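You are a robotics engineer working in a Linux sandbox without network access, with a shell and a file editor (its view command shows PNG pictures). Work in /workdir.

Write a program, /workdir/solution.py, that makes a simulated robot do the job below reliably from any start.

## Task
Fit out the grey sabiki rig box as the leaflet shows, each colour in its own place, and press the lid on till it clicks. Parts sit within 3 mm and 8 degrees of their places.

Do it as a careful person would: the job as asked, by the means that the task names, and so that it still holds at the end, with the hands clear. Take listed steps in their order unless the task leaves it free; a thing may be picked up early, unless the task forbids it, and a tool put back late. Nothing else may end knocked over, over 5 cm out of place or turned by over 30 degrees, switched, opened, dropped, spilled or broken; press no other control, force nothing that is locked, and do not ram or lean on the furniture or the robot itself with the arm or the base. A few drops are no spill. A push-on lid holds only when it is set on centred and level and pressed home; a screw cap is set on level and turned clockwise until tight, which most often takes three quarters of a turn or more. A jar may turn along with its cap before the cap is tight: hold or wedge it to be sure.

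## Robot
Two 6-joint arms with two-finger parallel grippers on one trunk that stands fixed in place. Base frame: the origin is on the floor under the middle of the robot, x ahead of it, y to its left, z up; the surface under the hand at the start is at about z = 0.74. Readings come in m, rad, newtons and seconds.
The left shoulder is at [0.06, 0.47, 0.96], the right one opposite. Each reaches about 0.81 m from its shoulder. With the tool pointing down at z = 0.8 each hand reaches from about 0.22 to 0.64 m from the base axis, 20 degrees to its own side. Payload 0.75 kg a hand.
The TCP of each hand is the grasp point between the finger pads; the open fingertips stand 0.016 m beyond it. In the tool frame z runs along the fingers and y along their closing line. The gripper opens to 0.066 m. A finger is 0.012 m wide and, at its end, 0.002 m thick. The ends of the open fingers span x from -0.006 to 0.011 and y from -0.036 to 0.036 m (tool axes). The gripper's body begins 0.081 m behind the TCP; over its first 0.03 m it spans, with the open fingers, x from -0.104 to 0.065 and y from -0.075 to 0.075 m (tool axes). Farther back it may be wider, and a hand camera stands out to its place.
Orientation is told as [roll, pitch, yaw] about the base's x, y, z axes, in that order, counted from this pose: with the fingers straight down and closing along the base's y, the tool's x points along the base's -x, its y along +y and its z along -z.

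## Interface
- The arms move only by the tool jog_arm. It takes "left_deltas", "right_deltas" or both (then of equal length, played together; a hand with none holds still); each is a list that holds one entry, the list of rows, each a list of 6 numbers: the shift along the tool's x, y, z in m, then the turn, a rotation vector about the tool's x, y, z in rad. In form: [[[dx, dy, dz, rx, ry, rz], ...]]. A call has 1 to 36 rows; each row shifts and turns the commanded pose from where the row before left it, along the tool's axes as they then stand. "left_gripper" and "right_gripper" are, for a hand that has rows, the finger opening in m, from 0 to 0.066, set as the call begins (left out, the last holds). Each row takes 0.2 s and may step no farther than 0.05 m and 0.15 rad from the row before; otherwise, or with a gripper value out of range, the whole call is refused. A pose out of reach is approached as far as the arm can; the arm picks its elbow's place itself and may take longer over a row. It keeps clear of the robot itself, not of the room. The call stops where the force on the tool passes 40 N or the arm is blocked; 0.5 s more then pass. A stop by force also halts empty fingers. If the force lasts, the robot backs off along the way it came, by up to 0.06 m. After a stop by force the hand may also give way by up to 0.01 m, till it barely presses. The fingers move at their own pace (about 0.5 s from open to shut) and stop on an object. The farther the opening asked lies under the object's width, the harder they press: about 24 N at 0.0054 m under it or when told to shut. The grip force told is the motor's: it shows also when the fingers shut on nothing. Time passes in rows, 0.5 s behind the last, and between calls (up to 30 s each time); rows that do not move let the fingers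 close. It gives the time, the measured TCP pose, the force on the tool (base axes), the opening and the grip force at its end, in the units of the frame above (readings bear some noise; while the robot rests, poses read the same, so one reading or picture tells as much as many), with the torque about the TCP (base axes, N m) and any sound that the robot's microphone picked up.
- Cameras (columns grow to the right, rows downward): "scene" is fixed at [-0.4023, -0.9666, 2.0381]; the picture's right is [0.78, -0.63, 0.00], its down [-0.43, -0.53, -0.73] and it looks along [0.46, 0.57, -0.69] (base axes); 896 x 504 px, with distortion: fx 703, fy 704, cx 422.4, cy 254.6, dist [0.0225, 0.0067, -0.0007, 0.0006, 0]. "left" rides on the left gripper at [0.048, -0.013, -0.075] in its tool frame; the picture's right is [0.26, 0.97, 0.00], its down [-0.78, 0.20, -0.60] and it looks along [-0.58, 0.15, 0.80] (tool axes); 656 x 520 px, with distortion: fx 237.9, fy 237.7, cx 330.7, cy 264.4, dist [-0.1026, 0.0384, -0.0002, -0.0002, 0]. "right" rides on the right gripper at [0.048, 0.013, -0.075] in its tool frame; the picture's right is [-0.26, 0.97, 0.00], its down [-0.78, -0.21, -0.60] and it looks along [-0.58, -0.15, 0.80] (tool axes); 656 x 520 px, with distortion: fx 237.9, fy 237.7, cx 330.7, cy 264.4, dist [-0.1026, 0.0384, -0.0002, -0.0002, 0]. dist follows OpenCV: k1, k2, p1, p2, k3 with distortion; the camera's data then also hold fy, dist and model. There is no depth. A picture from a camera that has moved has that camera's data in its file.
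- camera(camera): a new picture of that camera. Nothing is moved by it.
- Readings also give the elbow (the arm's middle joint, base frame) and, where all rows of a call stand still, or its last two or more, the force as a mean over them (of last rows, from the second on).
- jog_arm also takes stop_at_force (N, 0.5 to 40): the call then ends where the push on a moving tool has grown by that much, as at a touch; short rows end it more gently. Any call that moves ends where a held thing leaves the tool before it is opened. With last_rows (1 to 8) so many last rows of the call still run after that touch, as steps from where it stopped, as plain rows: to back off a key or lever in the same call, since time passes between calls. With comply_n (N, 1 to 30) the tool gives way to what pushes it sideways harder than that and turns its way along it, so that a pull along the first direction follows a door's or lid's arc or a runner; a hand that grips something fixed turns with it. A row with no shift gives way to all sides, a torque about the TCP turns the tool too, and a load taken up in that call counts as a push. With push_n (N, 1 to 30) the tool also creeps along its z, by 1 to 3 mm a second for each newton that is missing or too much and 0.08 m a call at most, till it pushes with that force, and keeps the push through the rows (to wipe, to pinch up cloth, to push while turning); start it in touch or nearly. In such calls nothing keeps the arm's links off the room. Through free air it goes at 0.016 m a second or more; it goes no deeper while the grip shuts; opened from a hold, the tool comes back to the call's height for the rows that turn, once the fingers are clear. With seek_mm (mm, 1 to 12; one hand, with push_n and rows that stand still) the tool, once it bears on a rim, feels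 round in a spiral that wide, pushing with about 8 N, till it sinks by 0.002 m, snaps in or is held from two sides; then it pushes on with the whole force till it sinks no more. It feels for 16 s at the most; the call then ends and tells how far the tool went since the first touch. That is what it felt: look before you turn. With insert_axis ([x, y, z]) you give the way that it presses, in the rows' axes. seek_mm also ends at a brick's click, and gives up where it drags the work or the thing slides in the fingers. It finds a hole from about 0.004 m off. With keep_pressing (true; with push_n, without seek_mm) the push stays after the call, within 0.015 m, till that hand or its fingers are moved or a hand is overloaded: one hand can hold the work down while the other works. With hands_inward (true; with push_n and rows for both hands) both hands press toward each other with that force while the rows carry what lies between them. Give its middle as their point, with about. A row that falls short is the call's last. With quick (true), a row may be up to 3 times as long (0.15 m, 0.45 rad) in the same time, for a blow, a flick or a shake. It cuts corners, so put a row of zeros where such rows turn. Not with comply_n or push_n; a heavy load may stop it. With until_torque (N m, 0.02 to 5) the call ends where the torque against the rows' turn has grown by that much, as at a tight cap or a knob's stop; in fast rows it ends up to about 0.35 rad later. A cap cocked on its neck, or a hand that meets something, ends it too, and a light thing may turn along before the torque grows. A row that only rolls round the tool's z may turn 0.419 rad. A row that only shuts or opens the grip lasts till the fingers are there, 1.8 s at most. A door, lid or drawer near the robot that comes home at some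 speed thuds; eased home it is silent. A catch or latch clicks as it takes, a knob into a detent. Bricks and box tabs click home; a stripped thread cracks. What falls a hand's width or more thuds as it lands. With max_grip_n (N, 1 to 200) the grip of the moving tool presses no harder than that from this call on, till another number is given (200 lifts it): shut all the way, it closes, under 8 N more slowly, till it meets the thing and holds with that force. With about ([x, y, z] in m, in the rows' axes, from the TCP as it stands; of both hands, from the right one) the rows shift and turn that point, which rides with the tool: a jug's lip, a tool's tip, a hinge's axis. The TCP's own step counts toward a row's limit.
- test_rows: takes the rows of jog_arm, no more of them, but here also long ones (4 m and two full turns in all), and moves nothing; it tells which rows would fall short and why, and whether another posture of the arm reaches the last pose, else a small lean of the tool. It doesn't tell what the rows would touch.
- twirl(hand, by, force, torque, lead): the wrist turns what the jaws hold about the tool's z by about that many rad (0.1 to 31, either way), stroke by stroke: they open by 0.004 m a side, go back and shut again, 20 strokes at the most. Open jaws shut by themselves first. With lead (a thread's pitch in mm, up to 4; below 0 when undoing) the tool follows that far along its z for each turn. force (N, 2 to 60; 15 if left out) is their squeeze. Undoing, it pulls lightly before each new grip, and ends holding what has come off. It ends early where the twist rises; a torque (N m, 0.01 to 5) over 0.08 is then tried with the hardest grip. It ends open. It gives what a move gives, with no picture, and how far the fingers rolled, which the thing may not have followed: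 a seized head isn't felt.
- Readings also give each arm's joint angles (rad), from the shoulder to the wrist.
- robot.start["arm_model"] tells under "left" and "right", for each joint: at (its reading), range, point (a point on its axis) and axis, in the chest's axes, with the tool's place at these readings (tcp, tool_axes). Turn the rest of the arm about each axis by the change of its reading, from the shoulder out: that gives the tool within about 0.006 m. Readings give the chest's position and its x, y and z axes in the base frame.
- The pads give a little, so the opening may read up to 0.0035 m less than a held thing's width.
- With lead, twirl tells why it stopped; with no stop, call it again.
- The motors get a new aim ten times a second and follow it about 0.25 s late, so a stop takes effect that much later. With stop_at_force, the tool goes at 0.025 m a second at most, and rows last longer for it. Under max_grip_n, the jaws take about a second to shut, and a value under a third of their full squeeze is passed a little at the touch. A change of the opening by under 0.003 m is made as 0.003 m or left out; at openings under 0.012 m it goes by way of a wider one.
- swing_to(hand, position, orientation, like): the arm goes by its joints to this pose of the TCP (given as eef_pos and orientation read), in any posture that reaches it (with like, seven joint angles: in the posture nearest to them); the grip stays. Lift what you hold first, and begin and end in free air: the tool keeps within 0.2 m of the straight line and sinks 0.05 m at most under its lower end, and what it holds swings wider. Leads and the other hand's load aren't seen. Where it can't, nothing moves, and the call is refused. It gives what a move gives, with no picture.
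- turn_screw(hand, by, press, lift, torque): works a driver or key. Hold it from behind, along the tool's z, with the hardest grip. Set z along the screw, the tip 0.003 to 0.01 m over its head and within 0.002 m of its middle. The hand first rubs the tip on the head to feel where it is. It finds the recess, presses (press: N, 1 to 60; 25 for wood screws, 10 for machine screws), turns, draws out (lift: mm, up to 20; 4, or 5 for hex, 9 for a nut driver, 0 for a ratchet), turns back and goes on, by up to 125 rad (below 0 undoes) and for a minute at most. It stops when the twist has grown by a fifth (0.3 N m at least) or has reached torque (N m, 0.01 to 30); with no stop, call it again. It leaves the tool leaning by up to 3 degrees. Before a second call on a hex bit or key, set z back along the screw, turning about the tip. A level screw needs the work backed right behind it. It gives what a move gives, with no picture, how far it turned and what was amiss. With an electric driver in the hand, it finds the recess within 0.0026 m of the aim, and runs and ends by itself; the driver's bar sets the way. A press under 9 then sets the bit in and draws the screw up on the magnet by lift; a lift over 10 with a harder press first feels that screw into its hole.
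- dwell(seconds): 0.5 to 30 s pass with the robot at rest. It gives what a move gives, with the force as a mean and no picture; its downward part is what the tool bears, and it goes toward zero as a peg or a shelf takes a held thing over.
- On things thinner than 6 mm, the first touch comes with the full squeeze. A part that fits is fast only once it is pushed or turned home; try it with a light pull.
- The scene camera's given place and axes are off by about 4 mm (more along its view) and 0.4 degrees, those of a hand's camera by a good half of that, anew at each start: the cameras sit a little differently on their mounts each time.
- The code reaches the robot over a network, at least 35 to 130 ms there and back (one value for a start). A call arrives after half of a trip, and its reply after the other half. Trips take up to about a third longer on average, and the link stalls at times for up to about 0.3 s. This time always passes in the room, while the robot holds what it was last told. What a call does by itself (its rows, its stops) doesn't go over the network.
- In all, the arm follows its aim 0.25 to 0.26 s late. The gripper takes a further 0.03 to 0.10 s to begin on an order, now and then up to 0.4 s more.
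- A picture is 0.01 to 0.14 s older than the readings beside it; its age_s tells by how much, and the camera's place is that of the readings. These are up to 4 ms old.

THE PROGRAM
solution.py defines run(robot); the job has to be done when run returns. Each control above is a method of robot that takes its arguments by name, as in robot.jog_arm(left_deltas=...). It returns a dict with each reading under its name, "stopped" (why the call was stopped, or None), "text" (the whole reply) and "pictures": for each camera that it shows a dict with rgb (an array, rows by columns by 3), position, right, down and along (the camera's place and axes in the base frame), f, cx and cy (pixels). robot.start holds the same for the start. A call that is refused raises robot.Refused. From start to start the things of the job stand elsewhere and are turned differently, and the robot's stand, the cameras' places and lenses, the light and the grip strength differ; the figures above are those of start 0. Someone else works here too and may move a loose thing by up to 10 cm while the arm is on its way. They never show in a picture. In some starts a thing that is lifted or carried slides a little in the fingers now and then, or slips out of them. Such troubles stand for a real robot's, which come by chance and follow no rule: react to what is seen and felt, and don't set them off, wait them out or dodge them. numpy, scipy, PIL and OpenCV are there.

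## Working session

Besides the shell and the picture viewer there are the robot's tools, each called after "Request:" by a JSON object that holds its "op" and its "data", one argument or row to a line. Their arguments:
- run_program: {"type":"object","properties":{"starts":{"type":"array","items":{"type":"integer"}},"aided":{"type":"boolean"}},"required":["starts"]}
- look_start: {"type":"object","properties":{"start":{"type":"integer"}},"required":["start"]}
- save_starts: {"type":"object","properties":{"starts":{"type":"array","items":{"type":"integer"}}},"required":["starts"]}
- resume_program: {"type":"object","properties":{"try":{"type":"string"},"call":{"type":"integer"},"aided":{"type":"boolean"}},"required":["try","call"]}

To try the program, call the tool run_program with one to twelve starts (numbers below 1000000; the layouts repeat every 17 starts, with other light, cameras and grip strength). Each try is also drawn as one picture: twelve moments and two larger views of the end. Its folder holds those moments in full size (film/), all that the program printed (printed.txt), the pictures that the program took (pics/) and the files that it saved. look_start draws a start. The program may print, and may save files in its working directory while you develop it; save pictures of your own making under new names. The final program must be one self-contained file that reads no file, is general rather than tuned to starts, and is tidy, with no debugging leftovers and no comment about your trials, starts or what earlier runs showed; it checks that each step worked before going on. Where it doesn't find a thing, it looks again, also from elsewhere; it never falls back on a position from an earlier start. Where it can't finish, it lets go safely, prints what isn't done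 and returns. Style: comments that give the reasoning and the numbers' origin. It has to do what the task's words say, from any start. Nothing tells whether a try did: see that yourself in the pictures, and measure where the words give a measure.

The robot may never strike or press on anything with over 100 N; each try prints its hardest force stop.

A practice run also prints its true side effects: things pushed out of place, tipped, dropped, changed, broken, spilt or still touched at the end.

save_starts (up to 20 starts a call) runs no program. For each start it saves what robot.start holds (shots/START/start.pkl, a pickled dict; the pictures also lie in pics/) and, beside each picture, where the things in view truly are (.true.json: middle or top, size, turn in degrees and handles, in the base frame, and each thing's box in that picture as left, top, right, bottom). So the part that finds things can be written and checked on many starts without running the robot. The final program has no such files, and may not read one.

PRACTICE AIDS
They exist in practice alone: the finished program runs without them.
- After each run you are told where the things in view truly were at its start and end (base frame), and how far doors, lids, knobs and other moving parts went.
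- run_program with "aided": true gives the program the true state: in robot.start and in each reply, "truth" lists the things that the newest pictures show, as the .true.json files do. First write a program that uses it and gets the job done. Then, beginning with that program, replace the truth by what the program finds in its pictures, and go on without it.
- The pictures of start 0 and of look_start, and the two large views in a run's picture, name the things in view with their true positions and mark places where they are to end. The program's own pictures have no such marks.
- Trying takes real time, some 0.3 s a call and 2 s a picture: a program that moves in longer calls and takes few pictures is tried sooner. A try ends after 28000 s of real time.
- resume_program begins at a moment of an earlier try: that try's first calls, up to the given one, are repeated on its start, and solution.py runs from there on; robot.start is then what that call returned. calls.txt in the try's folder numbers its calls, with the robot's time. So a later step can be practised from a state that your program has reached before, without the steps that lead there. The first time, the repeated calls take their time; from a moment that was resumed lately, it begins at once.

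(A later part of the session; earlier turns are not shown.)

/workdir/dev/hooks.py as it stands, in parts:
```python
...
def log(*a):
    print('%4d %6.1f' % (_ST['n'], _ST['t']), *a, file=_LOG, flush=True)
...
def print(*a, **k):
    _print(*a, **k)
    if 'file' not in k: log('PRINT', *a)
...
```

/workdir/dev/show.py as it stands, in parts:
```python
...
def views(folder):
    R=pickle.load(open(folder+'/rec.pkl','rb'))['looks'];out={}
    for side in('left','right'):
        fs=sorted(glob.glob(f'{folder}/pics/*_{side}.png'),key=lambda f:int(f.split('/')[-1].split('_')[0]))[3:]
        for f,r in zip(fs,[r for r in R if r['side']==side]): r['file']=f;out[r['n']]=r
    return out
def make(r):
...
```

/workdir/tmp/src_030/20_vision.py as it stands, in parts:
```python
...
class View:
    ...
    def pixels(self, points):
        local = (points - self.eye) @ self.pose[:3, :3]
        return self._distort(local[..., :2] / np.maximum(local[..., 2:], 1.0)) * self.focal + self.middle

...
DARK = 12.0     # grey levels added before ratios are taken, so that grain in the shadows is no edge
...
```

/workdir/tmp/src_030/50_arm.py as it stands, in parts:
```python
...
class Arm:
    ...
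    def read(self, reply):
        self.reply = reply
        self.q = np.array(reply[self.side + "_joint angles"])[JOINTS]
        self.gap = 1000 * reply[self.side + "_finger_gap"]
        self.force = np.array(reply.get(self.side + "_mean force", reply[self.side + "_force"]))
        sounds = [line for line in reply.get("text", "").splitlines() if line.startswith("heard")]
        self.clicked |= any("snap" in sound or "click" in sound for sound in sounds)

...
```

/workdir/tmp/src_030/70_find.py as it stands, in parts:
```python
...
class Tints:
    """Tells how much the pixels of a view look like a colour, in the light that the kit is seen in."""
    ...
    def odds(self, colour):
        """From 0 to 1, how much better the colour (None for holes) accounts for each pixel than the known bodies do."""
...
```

Request:
{"op": "run_program", "data": {
  "starts": [210,211,212,213,214,215,216,217,218,219,220,221]
}}

```text
start 210: the program ran to its end; ended at 742 s after 317 calls; force stops 0; side effects: none; picture: runs/030_start210/film.png
truly, at the start (base frame, m): sinker rack middle [0.351, 0.075, 0.773], turned -95.0 degrees; thinnest pencil sinker middle [0.325, 0.24, 0.783], turned -90.0 degrees; thin pencil sinker middle [0.325, 0.32, 0.783], turned -90.0 degrees; thick pencil sinker middle [0.325, 0.2, 0.783], turned -90.0 degrees; thickest pencil sinker middle [0.325, 0.28, 0.783], turned -90.0 degrees; long divider middle [0.56, -0.24, 0.774], turned -90.0 degrees; short divider middle [0.34, -0.01, 0.775], turned -90.0 degrees; short divider middle [0.34, -0.055, 0.775], turned -90.0 degrees; green bead tube middle [0.606, -0.225, 0.763], turned 88.0 degrees; pink bead tube middle [0.358, -0.081, 0.781], turned 178.0 degrees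; snap carton middle [0.368, -0.203, 0.782], turned -64.0 degrees; red rig winder middle [0.465, 0.229, 0.784], turned 0.0 degrees; orange rig winder middle [0.465, 0.331, 0.784], turned 0.0 degrees; yellow rig winder middle [0.465, 0.161, 0.784], turned 0.0 degrees; green rig winder middle [0.465, 0.297, 0.784], turned 0.0 degrees; teal rig winder middle [0.465, 0.365, 0.784], turned 0.0 degrees
truly, at the end (base frame, m): sinker rack middle [0.447, 0.069, 0.777], turned -90.0 degrees; thinnest pencil sinker middle [0.447, 0.103, 0.792], turned -90.0 degrees; thin pencil sinker middle [0.447, 0.081, 0.792], turned -91.0 degrees; thick pencil sinker middle [0.447, 0.059, 0.792], turned -92.0 degrees; thickest pencil sinker middle [0.447, 0.037, 0.792], turned -92.0 degrees; long divider middle [0.468, 0.011, 0.778], turned -90.0 degrees; short divider middle [0.447, 0.016, 0.779], turned -90.0 degrees; short divider middle [0.448, -0.06, 0.779], turned -90.0 degrees; green bead tube middle [0.448, -0.005, 0.785], turned 116.0 degrees; pink bead tube middle [0.448, -0.038, 0.785], turned 178.0 degrees; snap carton middle [0.447, -0.079, 0.786], turned -89.0 degrees; red rig winder middle [0.499, 0.101, 0.789], turned -180.0 degrees; orange rig winder middle [0.496, 0.071, 0.788], turned -1.0 degrees; yellow rig winder middle [0.498, 0.04, 0.789], turned -180.0 degrees; green rig winder middle [0.498, 0.011, 0.789], turned -180.0 degrees; teal rig winder middle [0.5, -0.019, 0.789], turned 0.0 degrees
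The box is fitted out and shut.

start 211: the program ran to its end; ended at 831 s after 344 calls; force stops 0; side effects: none; picture: runs/030_start211/film.png
truly, at the start (base frame, m): sinker rack middle [0.388, 0.02, 0.773], turned 92.0 degrees; thinnest pencil sinker middle [0.325, 0.24, 0.783], turned -90.0 degrees; thin pencil sinker middle [0.325, 0.32, 0.783], turned -90.0 degrees; thick pencil sinker middle [0.325, 0.2, 0.783], turned -90.0 degrees; thickest pencil sinker middle [0.325, 0.28, 0.783], turned -90.0 degrees; long divider middle [0.56, -0.24, 0.774], turned -90.0 degrees; short divider middle [0.34, -0.01, 0.775], turned -90.0 degrees; short divider middle [0.34, -0.055, 0.775], turned -90.0 degrees; green bead tube middle [0.317, -0.097, 0.781], turned -87.0 degrees; pink bead tube middle [0.357, -0.115, 0.781], turned -143.0 degrees; snap carton middle [0.351, -0.248, 0.782], turned -155.0 degrees; red rig winder middle [0.465, 0.229, 0.784], turned 0.0 degrees; orange rig winder middle [0.465, 0.331, 0.784], turned 0.0 degrees; yellow rig winder middle [0.465, 0.161, 0.784], turned 0.0 degrees; green rig winder middle [0.465, 0.297, 0.784], turned 0.0 degrees; teal rig winder middle [0.465, 0.365, 0.784], turned 0.0 degrees
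truly, at the end (base frame, m): sinker rack middle [0.448, 0.068, 0.777], turned -90.0 degrees; thinnest pencil sinker middle [0.448, 0.103, 0.792], turned -92.0 degrees; thin pencil sinker middle [0.447, 0.081, 0.792], turned -91.0 degrees; thick pencil sinker middle [0.448, 0.059, 0.792], turned -89.0 degrees; thickest pencil sinker middle [0.447, 0.037, 0.792], turned -90.0 degrees; long divider middle [0.468, 0.01, 0.778], turned -90.0 degrees; short divider middle [0.448, 0.015, 0.779], turned -90.0 degrees; short divider middle [0.447, -0.061, 0.779], turned -90.0 degrees; green bead tube middle [0.448, -0.006, 0.785], turned 106.0 degrees; pink bead tube middle [0.447, -0.039, 0.785], turned -128.0 degrees; snap carton middle [0.448, -0.08, 0.786], turned -90.0 degrees; red rig winder middle [0.498, 0.1, 0.789], turned 180.0 degrees; orange rig winder middle [0.497, 0.07, 0.789], turned -180.0 degrees; yellow rig winder middle [0.499, 0.04, 0.789], turned -180.0 degrees; green rig winder middle [0.498, 0.01, 0.789], turned 180.0 degrees; teal rig winder middle [0.5, -0.02, 0.789], turned 0.0 degrees
The box is fitted out and shut.

start 212: the program ran to its end; ended at 748 s after 328 calls; force stops 0; side effects: none; picture: runs/030_start212/film.png
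truly, at the start (base frame, m): sinker rack middle [0.34, 0.135, 0.773], turned -90.0 degrees; thinnest pencil sinker middle [0.325, 0.29, 0.783], turned -90.0 degrees; thin pencil sinker middle [0.325, 0.37, 0.783], turned -90.0 degrees; thick pencil sinker middle [0.325, 0.25, 0.783], turned -90.0 degrees; thickest pencil sinker middle [0.325, 0.33, 0.783], turned -90.0 degrees; long divider middle [0.56, -0.19, 0.774], turned -90.0 degrees; short divider middle [0.34, 0.04, 0.775], turned -90.0 degrees; short divider middle [0.34, -0.005, 0.775], turned -90.0 degrees; green bead tube middle [0.324, -0.128, 0.781], turned 10.0 degrees; pink bead tube middle [0.564, 0.101, 0.781], turned 34.0 degrees; snap carton middle [0.331, -0.083, 0.782], turned -105.0 degrees; red rig winder middle [0.465, 0.279, 0.784], turned 0.0 degrees; orange rig winder middle [0.465, 0.381, 0.784], turned 0.0 degrees; yellow rig winder middle [0.465, 0.211, 0.784], turned 0.0 degrees; green rig winder middle [0.465, 0.347, 0.784], turned 0.0 degrees; teal rig winder middle [0.465, 0.415, 0.784], turned 0.0 degrees
truly, at the end (base frame, m): sinker rack middle [0.447, 0.119, 0.777], turned -90.0 degrees; thinnest pencil sinker middle [0.447, 0.153, 0.792], turned -89.0 degrees; thin pencil sinker middle [0.447, 0.131, 0.792], turned -92.0 degrees; thick pencil sinker middle [0.447, 0.109, 0.792], turned -92.0 degrees; thickest pencil sinker middle [0.447, 0.087, 0.792], turned -91.0 degrees; long divider middle [0.468, 0.061, 0.778], turned -90.0 degrees; short divider middle [0.447, 0.066, 0.779], turned -90.0 degrees; short divider middle [0.448, -0.011, 0.779], turned -90.0 degrees; green bead tube middle [0.448, 0.044, 0.785], turned -22.0 degrees; pink bead tube middle [0.448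, 0.011, 0.785], turned 20.0 degrees; snap carton middle [0.448, -0.029, 0.786], turned 90.0 degrees; red rig winder middle [0.498, 0.15, 0.789], turned -180.0 degrees; orange rig winder middle [0.499, 0.12, 0.789], turned -180.0 degrees; yellow rig winder middle [0.497, 0.09, 0.789], turned -180.0 degrees; green rig winder middle [0.498, 0.061, 0.789], turned -180.0 degrees; teal rig winder middle [0.499, 0.031, 0.789], turned -180.0 degrees
snap carton: it slipped out of the fingers
The box is fitted out and shut.

start 213: the program ran to its end; ended at 837 s after 365 calls; force stops 0; side effects: none; picture: runs/030_start213/film.png
truly, at the start (base frame, m): sinker rack middle [0.38, 0.062, 0.773], turned -78.0 degrees; thinnest pencil sinker middle [0.325, 0.24, 0.783], turned -90.0 degrees; thin pencil sinker middle [0.325, 0.32, 0.783], turned -90.0 degrees; thick pencil sinker middle [0.325, 0.2, 0.783], turned -90.0 degrees; thickest pencil sinker middle [0.325, 0.28, 0.783], turned -90.0 degrees; long divider middle [0.56, -0.24, 0.774], turned -90.0 degrees; short divider middle [0.34, -0.01, 0.775], turned -90.0 degrees; short divider middle [0.34, -0.055, 0.775], turned -90.0 degrees; green bead tube middle [0.35, -0.153, 0.781], turned 69.0 degrees; pink bead tube middle [0.376, -0.22, 0.781], turned 177.0 degrees; snap carton middle [0.385, -0.03, 0.782], turned -2.0 degrees; red rig winder middle [0.465, 0.229, 0.784], turned 0.0 degrees; orange rig winder middle [0.465, 0.331, 0.784], turned 0.0 degrees; yellow rig winder middle [0.465, 0.161, 0.784], turned 0.0 degrees; green rig winder middle [0.465, 0.297, 0.784], turned 0.0 degrees; teal rig winder middle [0.465, 0.365, 0.784], turned 0.0 degrees
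truly, at the end (base frame, m): sinker rack middle [0.447, 0.069, 0.777], turned -90.0 degrees; thinnest pencil sinker middle [0.447, 0.104, 0.792], turned -91.0 degrees; thin pencil sinker middle [0.447, 0.081, 0.792], turned -90.0 degrees; thick pencil sinker middle [0.447, 0.06, 0.792], turned -88.0 degrees; thickest pencil sinker middle [0.447, 0.037, 0.792], turned -90.0 degrees; long divider middle [0.468, 0.011, 0.778], turned -90.0 degrees; short divider middle [0.448, 0.016, 0.779], turned -90.0 degrees; short divider middle [0.448, -0.06, 0.779], turned -90.0 degrees; green bead tube middle [0.447, -0.005, 0.785], turned -79.0 degrees; pink bead tube middle [0.447, -0.038, 0.785], turned -151.0 degrees; snap carton middle [0.448, -0.079, 0.786], turned 90.0 degrees; red rig winder middle [0.497, 0.101, 0.789], turned -179.0 degrees; orange rig winder middle [0.497, 0.071, 0.788], turned -2.0 degrees; yellow rig winder middle [0.498, 0.041, 0.789], turned -179.0 degrees; green rig winder middle [0.497, 0.01, 0.789], turned 0.0 degrees; teal rig winder middle [0.498, -0.019, 0.789], turned 0.0 degrees
The box is fitted out and shut.

start 214: the program ran to its end; ended at 679 s after 297 calls; force stops 0; side effects: none; picture: runs/030_start214/film.png
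truly, at the start (base frame, m): sinker rack middle [0.322, 0.134, 0.773], turned 46.0 degrees; thinnest pencil sinker middle [0.325, 0.29, 0.783], turned -90.0 degrees; thin pencil sinker middle [0.325, 0.37, 0.783], turned -90.0 degrees; thick pencil sinker middle [0.325, 0.25, 0.783], turned -90.0 degrees; thickest pencil sinker middle [0.325, 0.33, 0.783], turned -90.0 degrees; long divider middle [0.56, -0.19, 0.774], turned -90.0 degrees; short divider middle [0.34, 0.04, 0.775], turned -90.0 degrees; short divider middle [0.34, -0.005, 0.775], turned -90.0 degrees; green bead tube middle [0.602, -0.208, 0.763], turned 2.0 degrees; pink bead tube middle [0.395, 0.009, 0.781], turned 104.0 degrees; snap carton middle [0.343, -0.116, 0.782], turned 159.0 degrees; red rig winder middle [0.465, 0.279, 0.784], turned 0.0 degrees; orange rig winder middle [0.465, 0.381, 0.784], turned 0.0 degrees; yellow rig winder middle [0.465, 0.211, 0.784], turned 0.0 degrees; green rig winder middle [0.465, 0.347, 0.784], turned 0.0 degrees; teal rig winder middle [0.465, 0.415, 0.784], turned 0.0 degrees
truly, at the end (base frame, m): sinker rack middle [0.447, 0.118, 0.777], turned -90.0 degrees; thinnest pencil sinker middle [0.447, 0.153, 0.792], turned -92.0 degrees; thin pencil sinker middle [0.447, 0.131, 0.792], turned -90.0 degrees; thick pencil sinker middle [0.447, 0.109, 0.792], turned -89.0 degrees; thickest pencil sinker middle [0.447, 0.087, 0.792], turned -91.0 degrees; long divider middle [0.468, 0.061, 0.778], turned -90.0 degrees; short divider middle [0.447, 0.066, 0.779], turned -90.0 degrees; short divider middle [0.448, -0.011, 0.779], turned -89.0 degrees; green bead tube middle [0.448, 0.045, 0.785], turned -11.0 degrees; pink bead tube middle [0.448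, 0.012, 0.785], turned 115.0 degrees; snap carton middle [0.447, -0.03, 0.786], turned 90.0 degrees; red rig winder middle [0.5, 0.15, 0.789], turned 180.0 degrees; orange rig winder middle [0.497, 0.121, 0.788], turned -1.0 degrees; yellow rig winder middle [0.499, 0.09, 0.789], turned -180.0 degrees; green rig winder middle [0.498, 0.06, 0.789], turned -180.0 degrees; teal rig winder middle [0.498, 0.03, 0.789], turned -180.0 degrees
The box is fitted out and shut.

start 215: the program ran to its end; ended at 686 s after 301 calls; force stops 0; side effects: none; picture: runs/030_start215/film.png
truly, at the start (base frame, m): sinker rack middle [0.319, 0.053, 0.773], turned 6.0 degrees; thinnest pencil sinker middle [0.325, 0.24, 0.783], turned -90.0 degrees; thin pencil sinker middle [0.325, 0.32, 0.783], turned -90.0 degrees; thick pencil sinker middle [0.325, 0.2, 0.783], turned -90.0 degrees; thickest pencil sinker middle [0.325, 0.28, 0.783], turned -90.0 degrees; long divider middle [0.56, -0.24, 0.774], turned -90.0 degrees; short divider middle [0.34, -0.01, 0.775], turned -90.0 degrees; short divider middle [0.34, -0.055, 0.775], turned -90.0 degrees; green bead tube middle [0.335, -0.19, 0.781], turned -90.0 degrees; pink bead tube middle [0.352, -0.087, 0.781], turned -23.0 degrees; snap carton middle [0.352, -0.253, 0.782], turned -58.0 degrees; red rig winder middle [0.465, 0.229, 0.784], turned 0.0 degrees; orange rig winder middle [0.465, 0.331, 0.784], turned 0.0 degrees; yellow rig winder middle [0.465, 0.161, 0.784], turned 0.0 degrees; green rig winder middle [0.465, 0.297, 0.784], turned 0.0 degrees; teal rig winder middle [0.465, 0.365, 0.784], turned 0.0 degrees
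truly, at the end (base frame, m): sinker rack middle [0.447, 0.069, 0.777], turned -90.0 degrees; thinnest pencil sinker middle [0.447, 0.103, 0.792], turned -90.0 degrees; thin pencil sinker middle [0.447, 0.081, 0.792], turned -90.0 degrees; thick pencil sinker middle [0.447, 0.06, 0.792], turned -89.0 degrees; thickest pencil sinker middle [0.447, 0.038, 0.792], turned -89.0 degrees; long divider middle [0.468, 0.011, 0.778], turned -90.0 degrees; short divider middle [0.447, 0.016, 0.779], turned -90.0 degrees; short divider middle [0.447, -0.06, 0.779], turned -90.0 degrees; green bead tube middle [0.447, -0.005, 0.785], turned 119.0 degrees; pink bead tube middle [0.448, -0.038, 0.785], turned 4.0 degrees; snap carton middle [0.447, -0.08, 0.786], turned -90.0 degrees; red rig winder middle [0.498, 0.101, 0.789], turned -177.0 degrees; orange rig winder middle [0.497, 0.071, 0.789], turned -179.0 degrees; yellow rig winder middle [0.5, 0.041, 0.789], turned -179.0 degrees; green rig winder middle [0.499, 0.011, 0.789], turned -179.0 degrees; teal rig winder middle [0.5, -0.019, 0.789], turned 0.0 degrees
The box is fitted out and shut.

start 216: the program ran to its end; ended at 715 s after 311 calls; force stops 0; side effects: none; picture: runs/030_start216/film.png
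truly, at the start (base frame, m): sinker rack middle [0.381, 0.059, 0.773], turned -68.0 degrees; thinnest pencil sinker middle [0.325, 0.24, 0.783], turned -90.0 degrees; thin pencil sinker middle [0.325, 0.32, 0.783], turned -90.0 degrees; thick pencil sinker middle [0.325, 0.2, 0.783], turned -90.0 degrees; thickest pencil sinker middle [0.325, 0.28, 0.783], turned -90.0 degrees; long divider middle [0.56, -0.24, 0.774], turned -90.0 degrees; short divider middle [0.34, -0.01, 0.775], turned -90.0 degrees; short divider middle [0.34, -0.055, 0.775], turned -90.0 degrees; green bead tube middle [0.353, -0.224, 0.781], turned 72.0 degrees; pink bead tube middle [0.372, -0.124, 0.781], turned -136.0 degrees; snap carton middle [0.567, -0.047, 0.782], turned -13.0 degrees; red rig winder middle [0.465, 0.229, 0.784], turned 0.0 degrees; orange rig winder middle [0.465, 0.331, 0.784], turned 0.0 degrees; yellow rig winder middle [0.465, 0.161, 0.784], turned 0.0 degrees; green rig winder middle [0.465, 0.297, 0.784], turned 0.0 degrees; teal rig winder middle [0.465, 0.365, 0.784], turned 0.0 degrees
truly, at the end (base frame, m): sinker rack middle [0.448, 0.069, 0.777], turned -90.0 degrees; thinnest pencil sinker middle [0.449, 0.103, 0.792], turned -90.0 degrees; thin pencil sinker middle [0.448, 0.081, 0.792], turned -94.0 degrees; thick pencil sinker middle [0.448, 0.059, 0.792], turned -92.0 degrees; thickest pencil sinker middle [0.449, 0.037, 0.792], turned -91.0 degrees; long divider middle [0.469, 0.011, 0.778], turned -90.0 degrees; short divider middle [0.448, 0.016, 0.779], turned -90.0 degrees; short divider middle [0.448, -0.06, 0.779], turned -90.0 degrees; green bead tube middle [0.449, -0.005, 0.785], turned 74.0 degrees; pink bead tube middle [0.449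, -0.038, 0.785], turned -127.0 degrees; snap carton middle [0.449, -0.079, 0.786], turned -89.0 degrees; red rig winder middle [0.497, 0.1, 0.788], turned -180.0 degrees; orange rig winder middle [0.497, 0.07, 0.788], turned -1.0 degrees; yellow rig winder middle [0.5, 0.04, 0.789], turned -176.0 degrees; green rig winder middle [0.499, 0.01, 0.789], turned -45.0 degrees; teal rig winder middle [0.499, -0.02, 0.789], turned 0.0 degrees
The box is fitted out and shut.

start 217: the program ran to its end; ended at 776 s after 326 calls; force stops 0; side effects: none; picture: runs/030_start217/film.png
truly, at the start (base frame, m): sinker rack middle [0.34, 0.085, 0.773], turned -90.0 degrees; thinnest pencil sinker middle [0.325, 0.24, 0.783], turned -90.0 degrees; thin pencil sinker middle [0.325, 0.32, 0.783], turned -90.0 degrees; thick pencil sinker middle [0.325, 0.2, 0.783], turned -90.0 degrees; thickest pencil sinker middle [0.325, 0.28, 0.783], turned -90.0 degrees; long divider middle [0.56, -0.24, 0.774], turned -90.0 degrees; short divider middle [0.34, -0.01, 0.775], turned -90.0 degrees; short divider middle [0.34, -0.055, 0.775], turned -90.0 degrees; green bead tube middle [0.364, -0.159, 0.781], turned 25.0 degrees; pink bead tube middle [0.388, 0.063, 0.781], turned -5.0 degrees; snap carton middle [0.365, -0.268, 0.782], turned 59.0 degrees; red rig winder middle [0.465, 0.229, 0.784], turned 0.0 degrees; orange rig winder middle [0.465, 0.331, 0.784], turned 0.0 degrees; yellow rig winder middle [0.465, 0.161, 0.784], turned 0.0 degrees; green rig winder middle [0.465, 0.297, 0.784], turned 0.0 degrees; teal rig winder middle [0.465, 0.365, 0.784], turned 0.0 degrees
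truly, at the end (base frame, m): sinker rack middle [0.447, 0.069, 0.777], turned -90.0 degrees; thinnest pencil sinker middle [0.448, 0.104, 0.792], turned -91.0 degrees; thin pencil sinker middle [0.447, 0.081, 0.792], turned -91.0 degrees; thick pencil sinker middle [0.447, 0.06, 0.792], turned -90.0 degrees; thickest pencil sinker middle [0.448, 0.038, 0.792], turned -90.0 degrees; long divider middle [0.468, 0.011, 0.778], turned -90.0 degrees; short divider middle [0.447, 0.017, 0.779], turned -90.0 degrees; short divider middle [0.447, -0.06, 0.779], turned -90.0 degrees; green bead tube middle [0.447, -0.005, 0.785], turned -110.0 degrees; pink bead tube middle [0.448, -0.038, 0.785], turned -6.0 degrees; snap carton middle [0.448, -0.079, 0.786], turned 90.0 degrees; red rig winder middle [0.498, 0.101, 0.789], turned 180.0 degrees; orange rig winder middle [0.499, 0.071, 0.789], turned -180.0 degrees; yellow rig winder middle [0.498, 0.041, 0.789], turned 180.0 degrees; green rig winder middle [0.497, 0.011, 0.788], turned -1.0 degrees; teal rig winder middle [0.5, -0.019, 0.789], turned 0.0 degrees
The box is fitted out and shut.

start 218: the program ran to its end; ended at 764 s after 327 calls; force stops 0; side effects: none; picture: runs/030_start218/film.png
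truly, at the start (base frame, m): sinker rack middle [0.34, 0.085, 0.773], turned -90.0 degrees; thinnest pencil sinker middle [0.325, 0.24, 0.783], turned -90.0 degrees; thin pencil sinker middle [0.325, 0.32, 0.783], turned -90.0 degrees; thick pencil sinker middle [0.325, 0.2, 0.783], turned -90.0 degrees; thickest pencil sinker middle [0.325, 0.28, 0.783], turned -90.0 degrees; long divider middle [0.56, -0.24, 0.774], turned -90.0 degrees; short divider middle [0.34, -0.01, 0.775], turned -90.0 degrees; short divider middle [0.34, -0.055, 0.775], turned -90.0 degrees; green bead tube middle [0.335, -0.133, 0.781], turned 31.0 degrees; pink bead tube middle [0.384, 0.087, 0.781], turned 61.0 degrees; snap carton middle [0.341, -0.087, 0.782], turned 94.0 degrees; red rig winder middle [0.465, 0.229, 0.784], turned 0.0 degrees; orange rig winder middle [0.465, 0.331, 0.784], turned 0.0 degrees; yellow rig winder middle [0.465, 0.161, 0.784], turned 0.0 degrees; green rig winder middle [0.465, 0.297, 0.784], turned 0.0 degrees; teal rig winder middle [0.465, 0.365, 0.784], turned 0.0 degrees
truly, at the end (base frame, m): sinker rack middle [0.447, 0.069, 0.777], turned -90.0 degrees; thinnest pencil sinker middle [0.447, 0.104, 0.792], turned -91.0 degrees; thin pencil sinker middle [0.447, 0.082, 0.792], turned -90.0 degrees; thick pencil sinker middle [0.447, 0.06, 0.792], turned -90.0 degrees; thickest pencil sinker middle [0.447, 0.038, 0.792], turned -91.0 degrees; long divider middle [0.468, 0.012, 0.778], turned -90.0 degrees; short divider middle [0.447, 0.017, 0.779], turned -90.0 degrees; short divider middle [0.447, -0.06, 0.779], turned -90.0 degrees; green bead tube middle [0.448, -0.005, 0.785], turned -120.0 degrees; pink bead tube middle [0.448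, -0.037, 0.785], turned -55.0 degrees; snap carton middle [0.448, -0.079, 0.786], turned 90.0 degrees; red rig winder middle [0.497, 0.101, 0.789], turned -180.0 degrees; orange rig winder middle [0.499, 0.071, 0.789], turned 180.0 degrees; yellow rig winder middle [0.498, 0.041, 0.789], turned 0.0 degrees; green rig winder middle [0.5, 0.011, 0.789], turned 180.0 degrees; teal rig winder middle [0.497, -0.019, 0.789], turned 0.0 degrees
The box is fitted out and shut.

start 219: the program ran to its end; ended at 826 s after 365 calls; force stops 0; side effects: none; picture: runs/030_start219/film.png
truly, at the start (base frame, m): sinker rack middle [0.39, 0.135, 0.773], turned -90.0 degrees; thinnest pencil sinker middle [0.375, 0.29, 0.783], turned -90.0 degrees; thin pencil sinker middle [0.375, 0.37, 0.783], turned -90.0 degrees; thick pencil sinker middle [0.375, 0.25, 0.783], turned -90.0 degrees; thickest pencil sinker middle [0.375, 0.33, 0.783], turned -90.0 degrees; long divider middle [0.61, -0.19, 0.774], turned -90.0 degrees; short divider middle [0.39, 0.04, 0.775], turned -90.0 degrees; short divider middle [0.39, -0.005, 0.775], turned -90.0 degrees; green bead tube middle [0.419, -0.093, 0.781], turned -19.0 degrees; pink bead tube middle [0.447, 0.073, 0.781], turned 91.0 degrees; snap carton middle [0.418, -0.145, 0.782], turned -167.0 degrees; red rig winder middle [0.515, 0.279, 0.784], turned 0.0 degrees; orange rig winder middle [0.515, 0.381, 0.784], turned 0.0 degrees; yellow rig winder middle [0.515, 0.211, 0.784], turned 0.0 degrees; green rig winder middle [0.515, 0.347, 0.784], turned 0.0 degrees; teal rig winder middle [0.515, 0.415, 0.784], turned 0.0 degrees
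truly, at the end (base frame, m): sinker rack middle [0.497, 0.119, 0.777], turned -90.0 degrees; thinnest pencil sinker middle [0.497, 0.153, 0.792], turned -90.0 degrees; thin pencil sinker middle [0.497, 0.131, 0.792], turned -90.0 degrees; thick pencil sinker middle [0.498, 0.109, 0.792], turned -87.0 degrees; thickest pencil sinker middle [0.501, 0.051, 0.778], turned 31.0 degrees; long divider middle [0.61, -0.19, 0.774], turned -90.0 degrees; short divider middle [0.39, 0.04, 0.775], turned -90.0 degrees; short divider middle [0.39, -0.005, 0.775], turned -90.0 degrees; green bead tube middle [0.419, -0.093, 0.781], turned -19.0 degrees; pink bead tube middle [0.447, 0.073, 0.781], turned 91.0 degrees; snap carton middle [0.418, -0.145, 0.782], turned -167.0 degrees; red rig winder middle [0.515, 0.279, 0.785], turned 0.0 degrees; orange rig winder middle [0.515, 0.381, 0.785], turned 0.0 degrees; yellow rig winder middle [0.515, 0.211, 0.785], turned 0.0 degrees; green rig winder middle [0.515, 0.347, 0.785], turned 0.0 degrees; teal rig winder middle [0.515, 0.415, 0.785], turned 0.0 degrees
16 mm sinker: it slipped out of the fingers
16 mm sinker: it is nowhere to be seen
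16 mm sinker: it is nowhere to be seen
16 mm sinker: it is nowhere to be seen
16 mm sinker: it is nowhere to be seen
16 mm sinker: it is nowhere to be seen
Not done: 16 mm sinker, long divider, short divider, short divider, snap carton, pink bead tube, green bead tube, purple winder, blue winder, teal winder, green winder, yellow winder, orange winder, red winder, lid

start 220: the program ran to its end; ended at 891 s after 378 calls; force stops 0; side effects: none; picture: runs/030_start220/film.png
truly, at the start (base frame, m): sinker rack middle [0.34, 0.085, 0.773], turned -90.0 degrees; thinnest pencil sinker middle [0.325, 0.24, 0.783], turned -90.0 degrees; thin pencil sinker middle [0.325, 0.32, 0.783], turned -90.0 degrees; thick pencil sinker middle [0.325, 0.2, 0.783], turned -90.0 degrees; thickest pencil sinker middle [0.325, 0.28, 0.783], turned -90.0 degrees; long divider middle [0.56, -0.24, 0.774], turned -90.0 degrees; short divider middle [0.34, -0.01, 0.775], turned -90.0 degrees; short divider middle [0.34, -0.055, 0.775], turned -90.0 degrees; green bead tube middle [0.616, -0.144, 0.751], turned 100.0 degrees; pink bead tube middle [0.358, -0.108, 0.781], turned 129.0 degrees; snap carton middle [0.356, -0.222, 0.782], turned -123.0 degrees; red rig winder middle [0.465, 0.229, 0.784], turned 0.0 degrees; orange rig winder middle [0.465, 0.331, 0.784], turned 0.0 degrees; yellow rig winder middle [0.465, 0.161, 0.784], turned 0.0 degrees; green rig winder middle [0.465, 0.297, 0.784], turned 0.0 degrees; teal rig winder middle [0.465, 0.365, 0.784], turned 0.0 degrees
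truly, at the end (base frame, m): sinker rack middle [0.448, 0.069, 0.777], turned -90.0 degrees; thinnest pencil sinker middle [0.448, 0.103, 0.792], turned -90.0 degrees; thin pencil sinker middle [0.448, 0.082, 0.792], turned -90.0 degrees; thick pencil sinker middle [0.448, 0.06, 0.792], turned -90.0 degrees; thickest pencil sinker middle [0.448, 0.038, 0.792], turned -90.0 degrees; long divider middle [0.468, 0.011, 0.778], turned -90.0 degrees; short divider middle [0.448, 0.016, 0.779], turned -90.0 degrees; short divider middle [0.448, -0.06, 0.779], turned -90.0 degrees; green bead tube middle [0.448, -0.005, 0.785], turned -173.0 degrees; pink bead tube middle [0.448, -0.038, 0.785], turned 135.0 degrees; snap carton middle [0.447, -0.079, 0.786], turned -90.0 degrees; red rig winder middle [0.499, 0.101, 0.789], turned -179.0 degrees; orange rig winder middle [0.501, 0.071, 0.789], turned -180.0 degrees; yellow rig winder middle [0.499, 0.041, 0.789], turned -180.0 degrees; green rig winder middle [0.501, 0.011, 0.789], turned -180.0 degrees; teal rig winder middle [0.501, -0.019, 0.789], turned 0.0 degrees
green bead tube: it does not go in as it is held
The box is fitted out and shut.

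start 221: the program ran to its end; ended at 951 s after 398 calls; force stops 0; side effects: none; picture: runs/030_start221/film.png
truly, at the start (base frame, m): sinker rack middle [0.323, 0.031, 0.773], turned 87.0 degrees; thinnest pencil sinker middle [0.325, 0.19, 0.783], turned -90.0 degrees; thin pencil sinker middle [0.325, 0.27, 0.783], turned -90.0 degrees; thick pencil sinker middle [0.325, 0.15, 0.783], turned -90.0 degrees; thickest pencil sinker middle [0.325, 0.23, 0.783], turned -90.0 degrees; long divider middle [0.56, -0.29, 0.774], turned -90.0 degrees; short divider middle [0.34, -0.06, 0.775], turned -90.0 degrees; short divider middle [0.34, -0.105, 0.775], turned -90.0 degrees; green bead tube middle [0.562, -0.157, 0.781], turned 79.0 degrees; pink bead tube middle [0.343, -0.268, 0.781], turned -171.0 degrees; snap carton middle [0.64, -0.294, 0.754], turned 102.0 degrees; red rig winder middle [0.465, 0.179, 0.784], turned 0.0 degrees; orange rig winder middle [0.465, 0.281, 0.784], turned 0.0 degrees; yellow rig winder middle [0.465, 0.111, 0.784], turned 0.0 degrees; green rig winder middle [0.465, 0.247, 0.784], turned 0.0 degrees; teal rig winder middle [0.465, 0.315, 0.784], turned 0.0 degrees
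truly, at the end (base frame, m): sinker rack middle [0.449, 0.018, 0.777], turned -90.0 degrees; thinnest pencil sinker middle [0.449, 0.053, 0.792], turned -84.0 degrees; thin pencil sinker middle [0.45, 0.031, 0.792], turned -91.0 degrees; thick pencil sinker middle [0.449, 0.009, 0.792], turned -83.0 degrees; thickest pencil sinker middle [0.449, -0.014, 0.792], turned -90.0 degrees; long divider middle [0.469, -0.04, 0.778], turned -90.0 degrees; short divider middle [0.449, -0.034, 0.779], turned -90.0 degrees; short divider middle [0.448, -0.112, 0.779], turned -90.0 degrees; green bead tube middle [0.449, -0.056, 0.785], turned 114.0 degrees; pink bead tube middle [0.449, -0.089, 0.785], turned -156.0 degrees; snap carton middle [0.448, -0.13, 0.786], turned 90.0 degrees; red rig winder middle [0.498, 0.05, 0.789], turned -1.0 degrees; orange rig winder middle [0.499, 0.02, 0.789], turned -2.0 degrees; yellow rig winder middle [0.5, -0.01, 0.789], turned -176.0 degrees; green rig winder middle [0.5, -0.04, 0.789], turned 0.0 degrees; teal rig winder middle [0.501, -0.07, 0.788], turned -1.0 degrees
lid: it slipped out of the fingers
The box is fitted out and shut.
```

```bash
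cd /workdir; grep -n "PRINT\|16 mm" runs/030_start219/log.txt | cut -c1-190 | sed -E 's/  */ /g; s/-0\.0/0/g' | head -40
```

```text
66: 39 85.8 pick 16 mm sinker ('left', 670, 16.0, 0)
70: 41 91.4 see 16 mm sinker True 0.79/67 moved (-0.1 0.1 0 | -0.3 -0.2 -0.1) at [-155.1 270.1 24.5] (2, 0.15)
74: 44 96.2 see 16 mm sinker True 0.61/61 moved (0.7 0.8 0 | -0.7 1.7 0.1) at [-154.5 270.9 24.5] (2, 0.15)
77: 45 103.0 PRINT 16 mm sinker: it slipped out of the fingers
87: 51 113.1 search 16 mm sinker 0.81 [-32.4 30.1 33.6] z[04 0.07 1. ] x[ 1. 02 0.04] (2, 0.15)
88: 51 113.1 search 16 mm sinker 0.89 [-73.5 32.2 21.5] z[0. 0. 1.] x[ 1. -0. -0.] (0.3, 0.1)
98: 57 125.1 examine 16 mm sinker 0.23/0.48 [-77.8 31.7 21.5] z[0. 0. 1.] x[ 1. -0. -0.] (0.3, 0.1) hunch [-73.5 32.2 21.5] z[0. 0. 1.] x[ 1. -0. -0.]
99: 57 125.1 examine 16 mm sinker 0.35/0.64 [-41.1 26.5 51. ] z[-0.53 0.03 0.85] x[0.79 0.37 0.48] (4, 1.5) hunch [-31.1 27. 69.3] z[ 0.01 01 1. ] x[ 1. 0. 01]
103: 59 130.9 search 16 mm sinker 0.94 [-64.1 40.5 8. ] z[ 0. -1. -0.] x[ 1. 0. -0.] (0.3, 0.1)
113: 65 141.7 examine 16 mm sinker 0.17/0.34 [-65.4 42.5 8. ] z[-0. -1. 0.] x[ 1. -0. -0.] (0.3, 0.1) hunch [-64.1 40.5 8. ] z[ 0. -1. -0.] x[ 1. 0. -0.]
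117: 67 146.5 search 16 mm sinker 0.64 [22.2 86. 24.7] z[ 0.2 -0.15 0.97] x[ 0.98 0.05 -0.19] (4, 1.5)
127: 73 156.8 examine 16 mm sinker 0.30/0.40 [21.4 87.9 22.9] z[ 0.1 -0.13 0.99] x[ 1. 0.03 09] (4, 1.5) hunch [22.2 86. 24.7] z[ 0.2 -0.15 0.97] x[ 0.98 0.05 -0.19]
131: 75 162.1 search 16 mm sinker 1.02 [ 110.1 -167.7 8. ] z[ 0.03 1. -0. ] x[-1. 0.03 -0. ] (0.3, 0.1)
137: 78 171.7 examine 16 mm sinker 0.51/0.52 [ 111.1 -167.6 8. ] z[ 0.1 1. -0. ] x[-1. 0.1 -0. ] (0.3, 0.1) hunch [ 110.1 -167.7 8. ] z[ 0.03 1. -0. ] x[-1. 0.03 -0. ]
156: 89 201.8 search 16 mm sinker 0.90 [-13.5 371.8 22.5] z[-1. 02 0.01] x[ 0.02 -1. 0. ] (4, 1.5)
166: 95 212.0 examine 16 mm sinker 0.28/0.53 [-25.2 371. 18. ] z[ 1. -0. 04] x[ 0. 1. -0.] (4, 1.5) hunch [-13.5 371.8 22.5] z[-1. 02 0.01] x[ 0.02 -1. 0. ]
172: 98 221.6 PRINT 16 mm sinker: it is nowhere to be seen
184: 105 237.0 search 16 mm sinker 0.87 [12.7 22.4 9.3] z[ 1. 02 07] x[ 0.02 1. 08] (4, 1.5)
194: 111 248.5 examine 16 mm sinker 0.17/0.39 [-61.5 40.8 29.3] z[0.45 0.86 0.23] x[-0.89 0.46 -0. ] (4, 1.5) hunch [12.7 22.4 9.3] z[ 1. 02 07] x[ 0.02 1. 08]
195: 111 248.5 examine 16 mm sinker 0.34/0.66 [-40.5 28.5 52.7] z[-0.47 0.11 0.87] x[0.85 0.32 0.42] (4, 1.5) hunch [-31.1 27. 69.3] z[ 0.01 01 1. ] x[ 1. 0. 01]
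199: 113 254.7 search 16 mm sinker 0.88 [-64.1 40.3 8. ] z[ 0.01 -1. -0. ] x[ 1. 0.01 -0. ] (0.3, 0.1)
209: 119 265.6 examine 16 mm sinker 0.17/0.33 [-65.5 42.7 8. ] z[-0. -1. 0.] x[ 1. -0. -0.] (0.3, 0.1) hunch [-64.1 40.3 8. ] z[ 0.01 -1. -0. ] x[ 1. 0.01 -0. ]
213: 121 270.4 search 16 mm sinker 0.66 [21.5 59.1 26. ] z[ 0.19 02 0.98] x[ 0.98 05 -0.2 ] (4, 1.5)
223: 127 280.9 examine 16 mm sinker 0.39/0.50 [23. 60.1 18.2] z[0.29 0.05 0.95] x[ 0.96 03 -0.29] (4, 1.5) hunch [21.5 59.1 26. ] z[ 0.19 02 0.98] x[ 0.98 05 -0.2 ]
227: 129 286.4 search 16 mm sinker 0.94 [-150.3 263.8 24.5] z[0. 0.03 1. ] x[ 1. 04 -0. ] (2, 0.15)
237: 135 297.8 examine 16 mm sinker 0.26/0.56 [-157.2 262.8 31.2] z[07 -0.35 0.93] x[ 0.9 -0.43 09] (4, 1.5) hunch [-150.3 263.8 24.5] z[0. 0.03 1. ] x[ 1. 04 -0. 
258: 147 333.1 search 16 mm sinker 0.89 [ -3.2 371.2 8. ] z[-1. 02 -0. ] x[ 0.02 -1. 0. ] (0.3, 0.1)
268: 153 343.5 examine 16 mm sinker 0.28/0.55 [-24.8 370.6 17. ] z[ 1. 0.02 04] x[02 1. -0. ] (4, 1.5) hunch [ -3.2 371.2 8. ] z[-1. 02 -0. ] x[ 0.02 -1. 0. ]
274: 156 353.3 PRINT 16 mm sinker: it is nowhere to be seen
275: 156 353.3 == FIT 16 mm sinker False None
364: 201 455.6 search 16 mm sinker 0.82 [-33.2 31. 33.5] z[04 0.05 1. ] x[ 1. 04 0.04] (2, 0.15)
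365: 201 455.6 search 16 mm sinker 0.92 [-73.5 31.8 21.5] z[0. 0. 1.] x[ 1. -0. -0.] (0.3, 0.1)
375: 207 467.4 examine 16 mm sinker 0.19/0.41 [-74.3 30.7 21.5] z[0. 0. 1.] x[ 1. 0.01 -0. ] (0.3, 0.1) hunch [-73.5 31.8 21.5] z[0. 0. 1.] x[ 1. -0. -0.]
376: 207 467.4 examine 16 mm sinker 0.17/0.53 [-72.5 30.9 32.5] z[ 0.14 03 0.99] x[ 0.86 0.49 -0.11] (4, 1.5) hunch [-31.1 27. 69.3] z[ 0.01 01 1. ] x[ 1. 0. 01]
380: 209 473.1 search 16 mm sinker 0.86 [-64.2 39.6 8. ] z[ 0. -1. -0.] x[ 1. 0. -0.] (0.3, 0.1)
390: 215 483.9 examine 16 mm sinker 0.17/0.34 [-65.5 42.3 8. ] z[-0. -1. 0.] x[ 1. -0. -0.] (0.3, 0.1) hunch [-64.2 39.6 8. ] z[ 0. -1. -0.] x[ 1. 0. -0.]
394: 217 488.7 search 16 mm sinker 0.65 [21.2 59.2 26.5] z[ 0.21 02 0.98] x[ 0.98 0.08 -0.2 ] (4, 1.5)
404: 223 499.2 examine 16 mm sinker 0.38/0.50 [21.7 59.6 19.8] z[0.34 0.03 0.94] x[ 0.94 0.09 -0.34] (4, 1.5) hunch [21.2 59.2 26.5] z[ 0.21 02 0.98] x[ 0.98 0.08 -0.2 ]
408: 225 504.6 search 16 mm sinker 0.94 [-150.2 263.9 24.5] z[02 -0. 1. ] x[ 1. 04 0.02] (2, 0.15)
418: 231 516.0 examine 16 mm sinker 0.21/0.51 [-158.1 278.7 34.2] z[-0.1 0.37 0.92] x[ 0.94 -0.27 0.21] (4, 1.5) hunch [-150.2 263.9 24.5] z[02 -0. 1. ] x[ 1. 04 0
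```

```bash
cd /workdir; sed -n 74,87p runs/030_start219/log.txt | cut -c1-200 | sed -E 's/  */ /g'; python3 dev/show.py 030 219 47,49,51 1.5 150,0,480,300 plain 2>&1 | tail -2
```

```text
 44 96.2 see 16 mm sinker True 0.61/61 moved (0.7 0.8 -0.0 | -0.7 1.7 0.1) at [-154.5 270.9 24.5] (2, 0.15)
 44 96.2 berth (array([-31.5, 26. , 33.6]), np.True_)
 45 103.0 land l at [-28.4 24.2 90.8] off (0.4 0.9 -1.7 | 0.3 -0.0 0.0) lag [ 0 8 2 -3 3 2] sag [ 2 4 10 -1 -2 4] F [0.9, -0.4, 4.8] gap 0.6
 45 103.0 PRINT 16 mm sinker: it slipped out of the fingers
 46 106.8 land l at [ -7.9 109.9 124.3] off (1.6 1.2 -0.7 | 0.0 -0.0 0.2) lag [ 1 10 -2 0 4 1] sag [ 2 6 9 -3 -1 4] F [0.5, -0.8, 1.6] gap 65.5
 46 106.8 travel l [-10. 109. 125.] z [ 0. 0. -1.] q [0.57 0.78 0.95 0.02 1.41 0.56]
 47 106.8 look l score 0.64 news (-0.1 0.2 0.1 | 0.0 -0.0 -0.1) off (1.6 1.5 -0.6 | 0.0 -0.0 0.0)
 48 109.9 land l at [-69.6 38.5 125.2] off (-0.1 -0.2 0.2 | 0.0 0.1 -0.0) lag [-1 8 -2 0 6 1] sag [ 1 7 8 -4 -1 4] F [0.7, -0.6, 1.3] gap 65.5
 48 109.9 travel l [-70. 39. 125.] z [ 0. 0. -1.] q [0.74 0.76 0.99 0.02 1.39 0.73]
 49 109.9 look l score 0.64 news (-0.1 0.2 -0.2 | 0.0 0.0 0.0) off (-0.2 0.1 0.1 | 0.1 0.1 0.0)
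 50 113.1 land l at [-56.7 -31.7 129.3] off (-1.6 -0.3 -4.1 | 0.2 0.4 -0.3) lag [ 0 11 6 4 0 -2] sag [ 1 7 7 -3 0 4] F [0.8, -2.0, 1.0] gap 65.5
 50 113.1 travel l [-55. -31. 133.] z [ 0.34 0. -0.94] q [ 0.9 0.84 0.87 -0.27 1.23 0.95]
 51 113.1 look l score 0.66 news (-0.2 -0.0 -0.3 | 0.1 0.0 -0.0) off (-1.8 -0.4 -4.4 | 0.2 0.4 -0.3)
 51 113.1 search 16 mm sinker 0.81 [-32.4 30.1 33.6] z[-0.04 0.07 1. ] x[ 1. -0.02 0.04] (2, 0.15)
```

View /workdir/tmp/a.png

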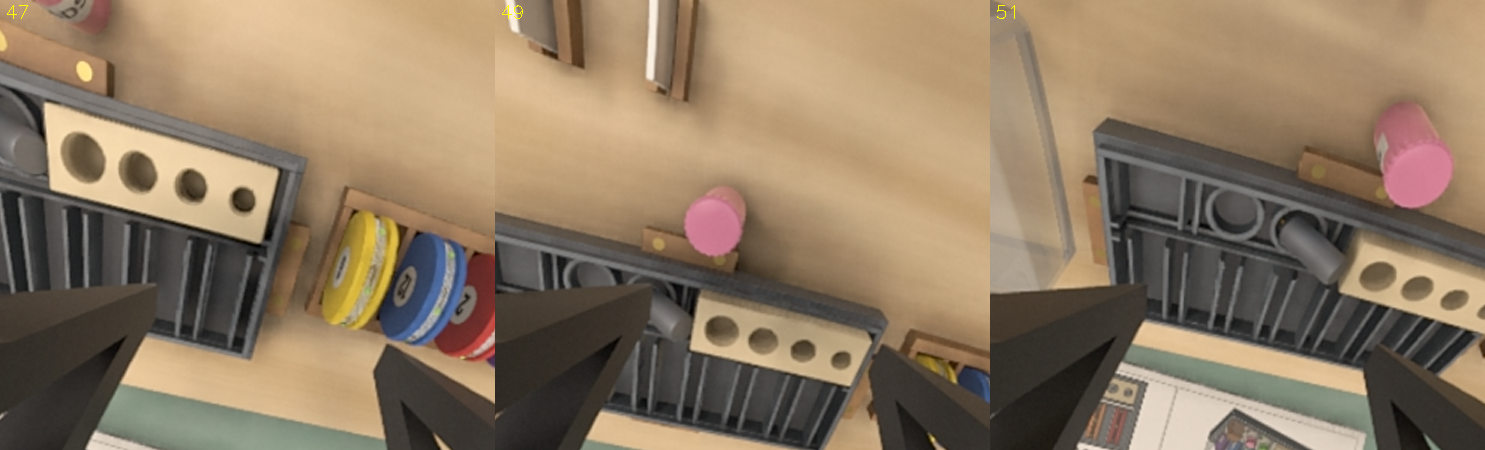

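```bash
cd /workdir; cat dev/lib.py | cut -c1-200 | head -20; cat > tmp/t33.py <<'E'
import sys;argv=sys.argv;sys.argv=sys.argv[:1]
exec(open('/workdir/dev/show.py').read())
V=views('/workdir/runs/030_start219');ims=[]
for n in (51,57,59):
    v=make(V[n]);P=[p for p in v.parts if p.pose is not None]
    t=Tints(v,v.fix+P);c=v.pixels(np.array([-29,-9,20.]));x,y=c.astype(int);print(n,c,v.eye)
    seen=t.logs.mean(-1);known=np.log(t.known*t.gain+DARK).mean(-1)
    k=cv2.getStructuringElement(cv2.MORPH_ELLIPSE,(11,11))
    op=cv2.morphologyEx(seen,cv2.MORPH_OPEN,k)
    row=[]
    for m in ((seen-3.5)/1.5,(known-3.5)/1.5,t.odds(np.array([105,98,95.])),(op-3.5)/1.5):
        m=np.pad(m,150)[y+150-90:y+150+90,x+150-120:x+150+120]
        row.append(cv2.resize((m.clip(0,1)*255).astype(np.uint8),None,fx=1.4,fy=1.4))
    ims.append(np.hstack(row))
cv2.imwrite('/workdir/tmp/a.png',np.vstack(ims))
E
python3 tmp/t33.py
```

```text
import os
os.environ['OMP_NUM_THREADS']='1';os.environ['OPENBLAS_NUM_THREADS']='1'
import sys,pickle,json,glob,time
for f in sorted(glob.glob('/workdir/src/*.py')): exec(compile(open(f).read(),f,'exec'))
np.set_printoptions(suppress=True,linewidth=200,precision=2)
def draw(view,edges,sc=2,g=0.7,im=None,col=(0,255,0)):
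    if im is None: im=(cv2.resize(view.rgb[:,:,::-1]/255,None,fx=sc,fy=sc,interpolation=cv2.INTER_CUBIC).clip(0,1)**g*255).astype(np.uint8)
    for u in view.pixels(edges.points): 
        x,y=np.round((u+.5)*sc-.5).astype(int);im[max(y,0):y+min(sc,2),max(x,0):x+min(sc,2)]=col
    return im
def truth(st):
    seen={}
    for c in ['scene','right','left']:
        for t in json.load(open(f'/workdir/shots/{st}/pics/000_{c}.true.json'))['things']: seen[(t['name'],tuple(t['centre']))]=t
    return list(seen.values())
def origin(st):
    st%=17;return np.array([480+50*(st==15),10-50*(st==0)+50*(st in(1,8,10,15)),758.])
def start(st): return pickle.load(open(f'/workdir/shots/{st}/start.pkl','rb'))
def sheet(ims,cols,out='/workdir/tmp/a.png'):
    h=max(i.shape[0] for i in ims);w=max(i.shape[1] for i in ims)
51 [362.63 163.23] [-126.12  -43.21  184.56]
57 [342.38 201.96] [-132.63  -37.74  198.07]
59 [292.89 193.53] [-139.54   12.05  299.11]
```

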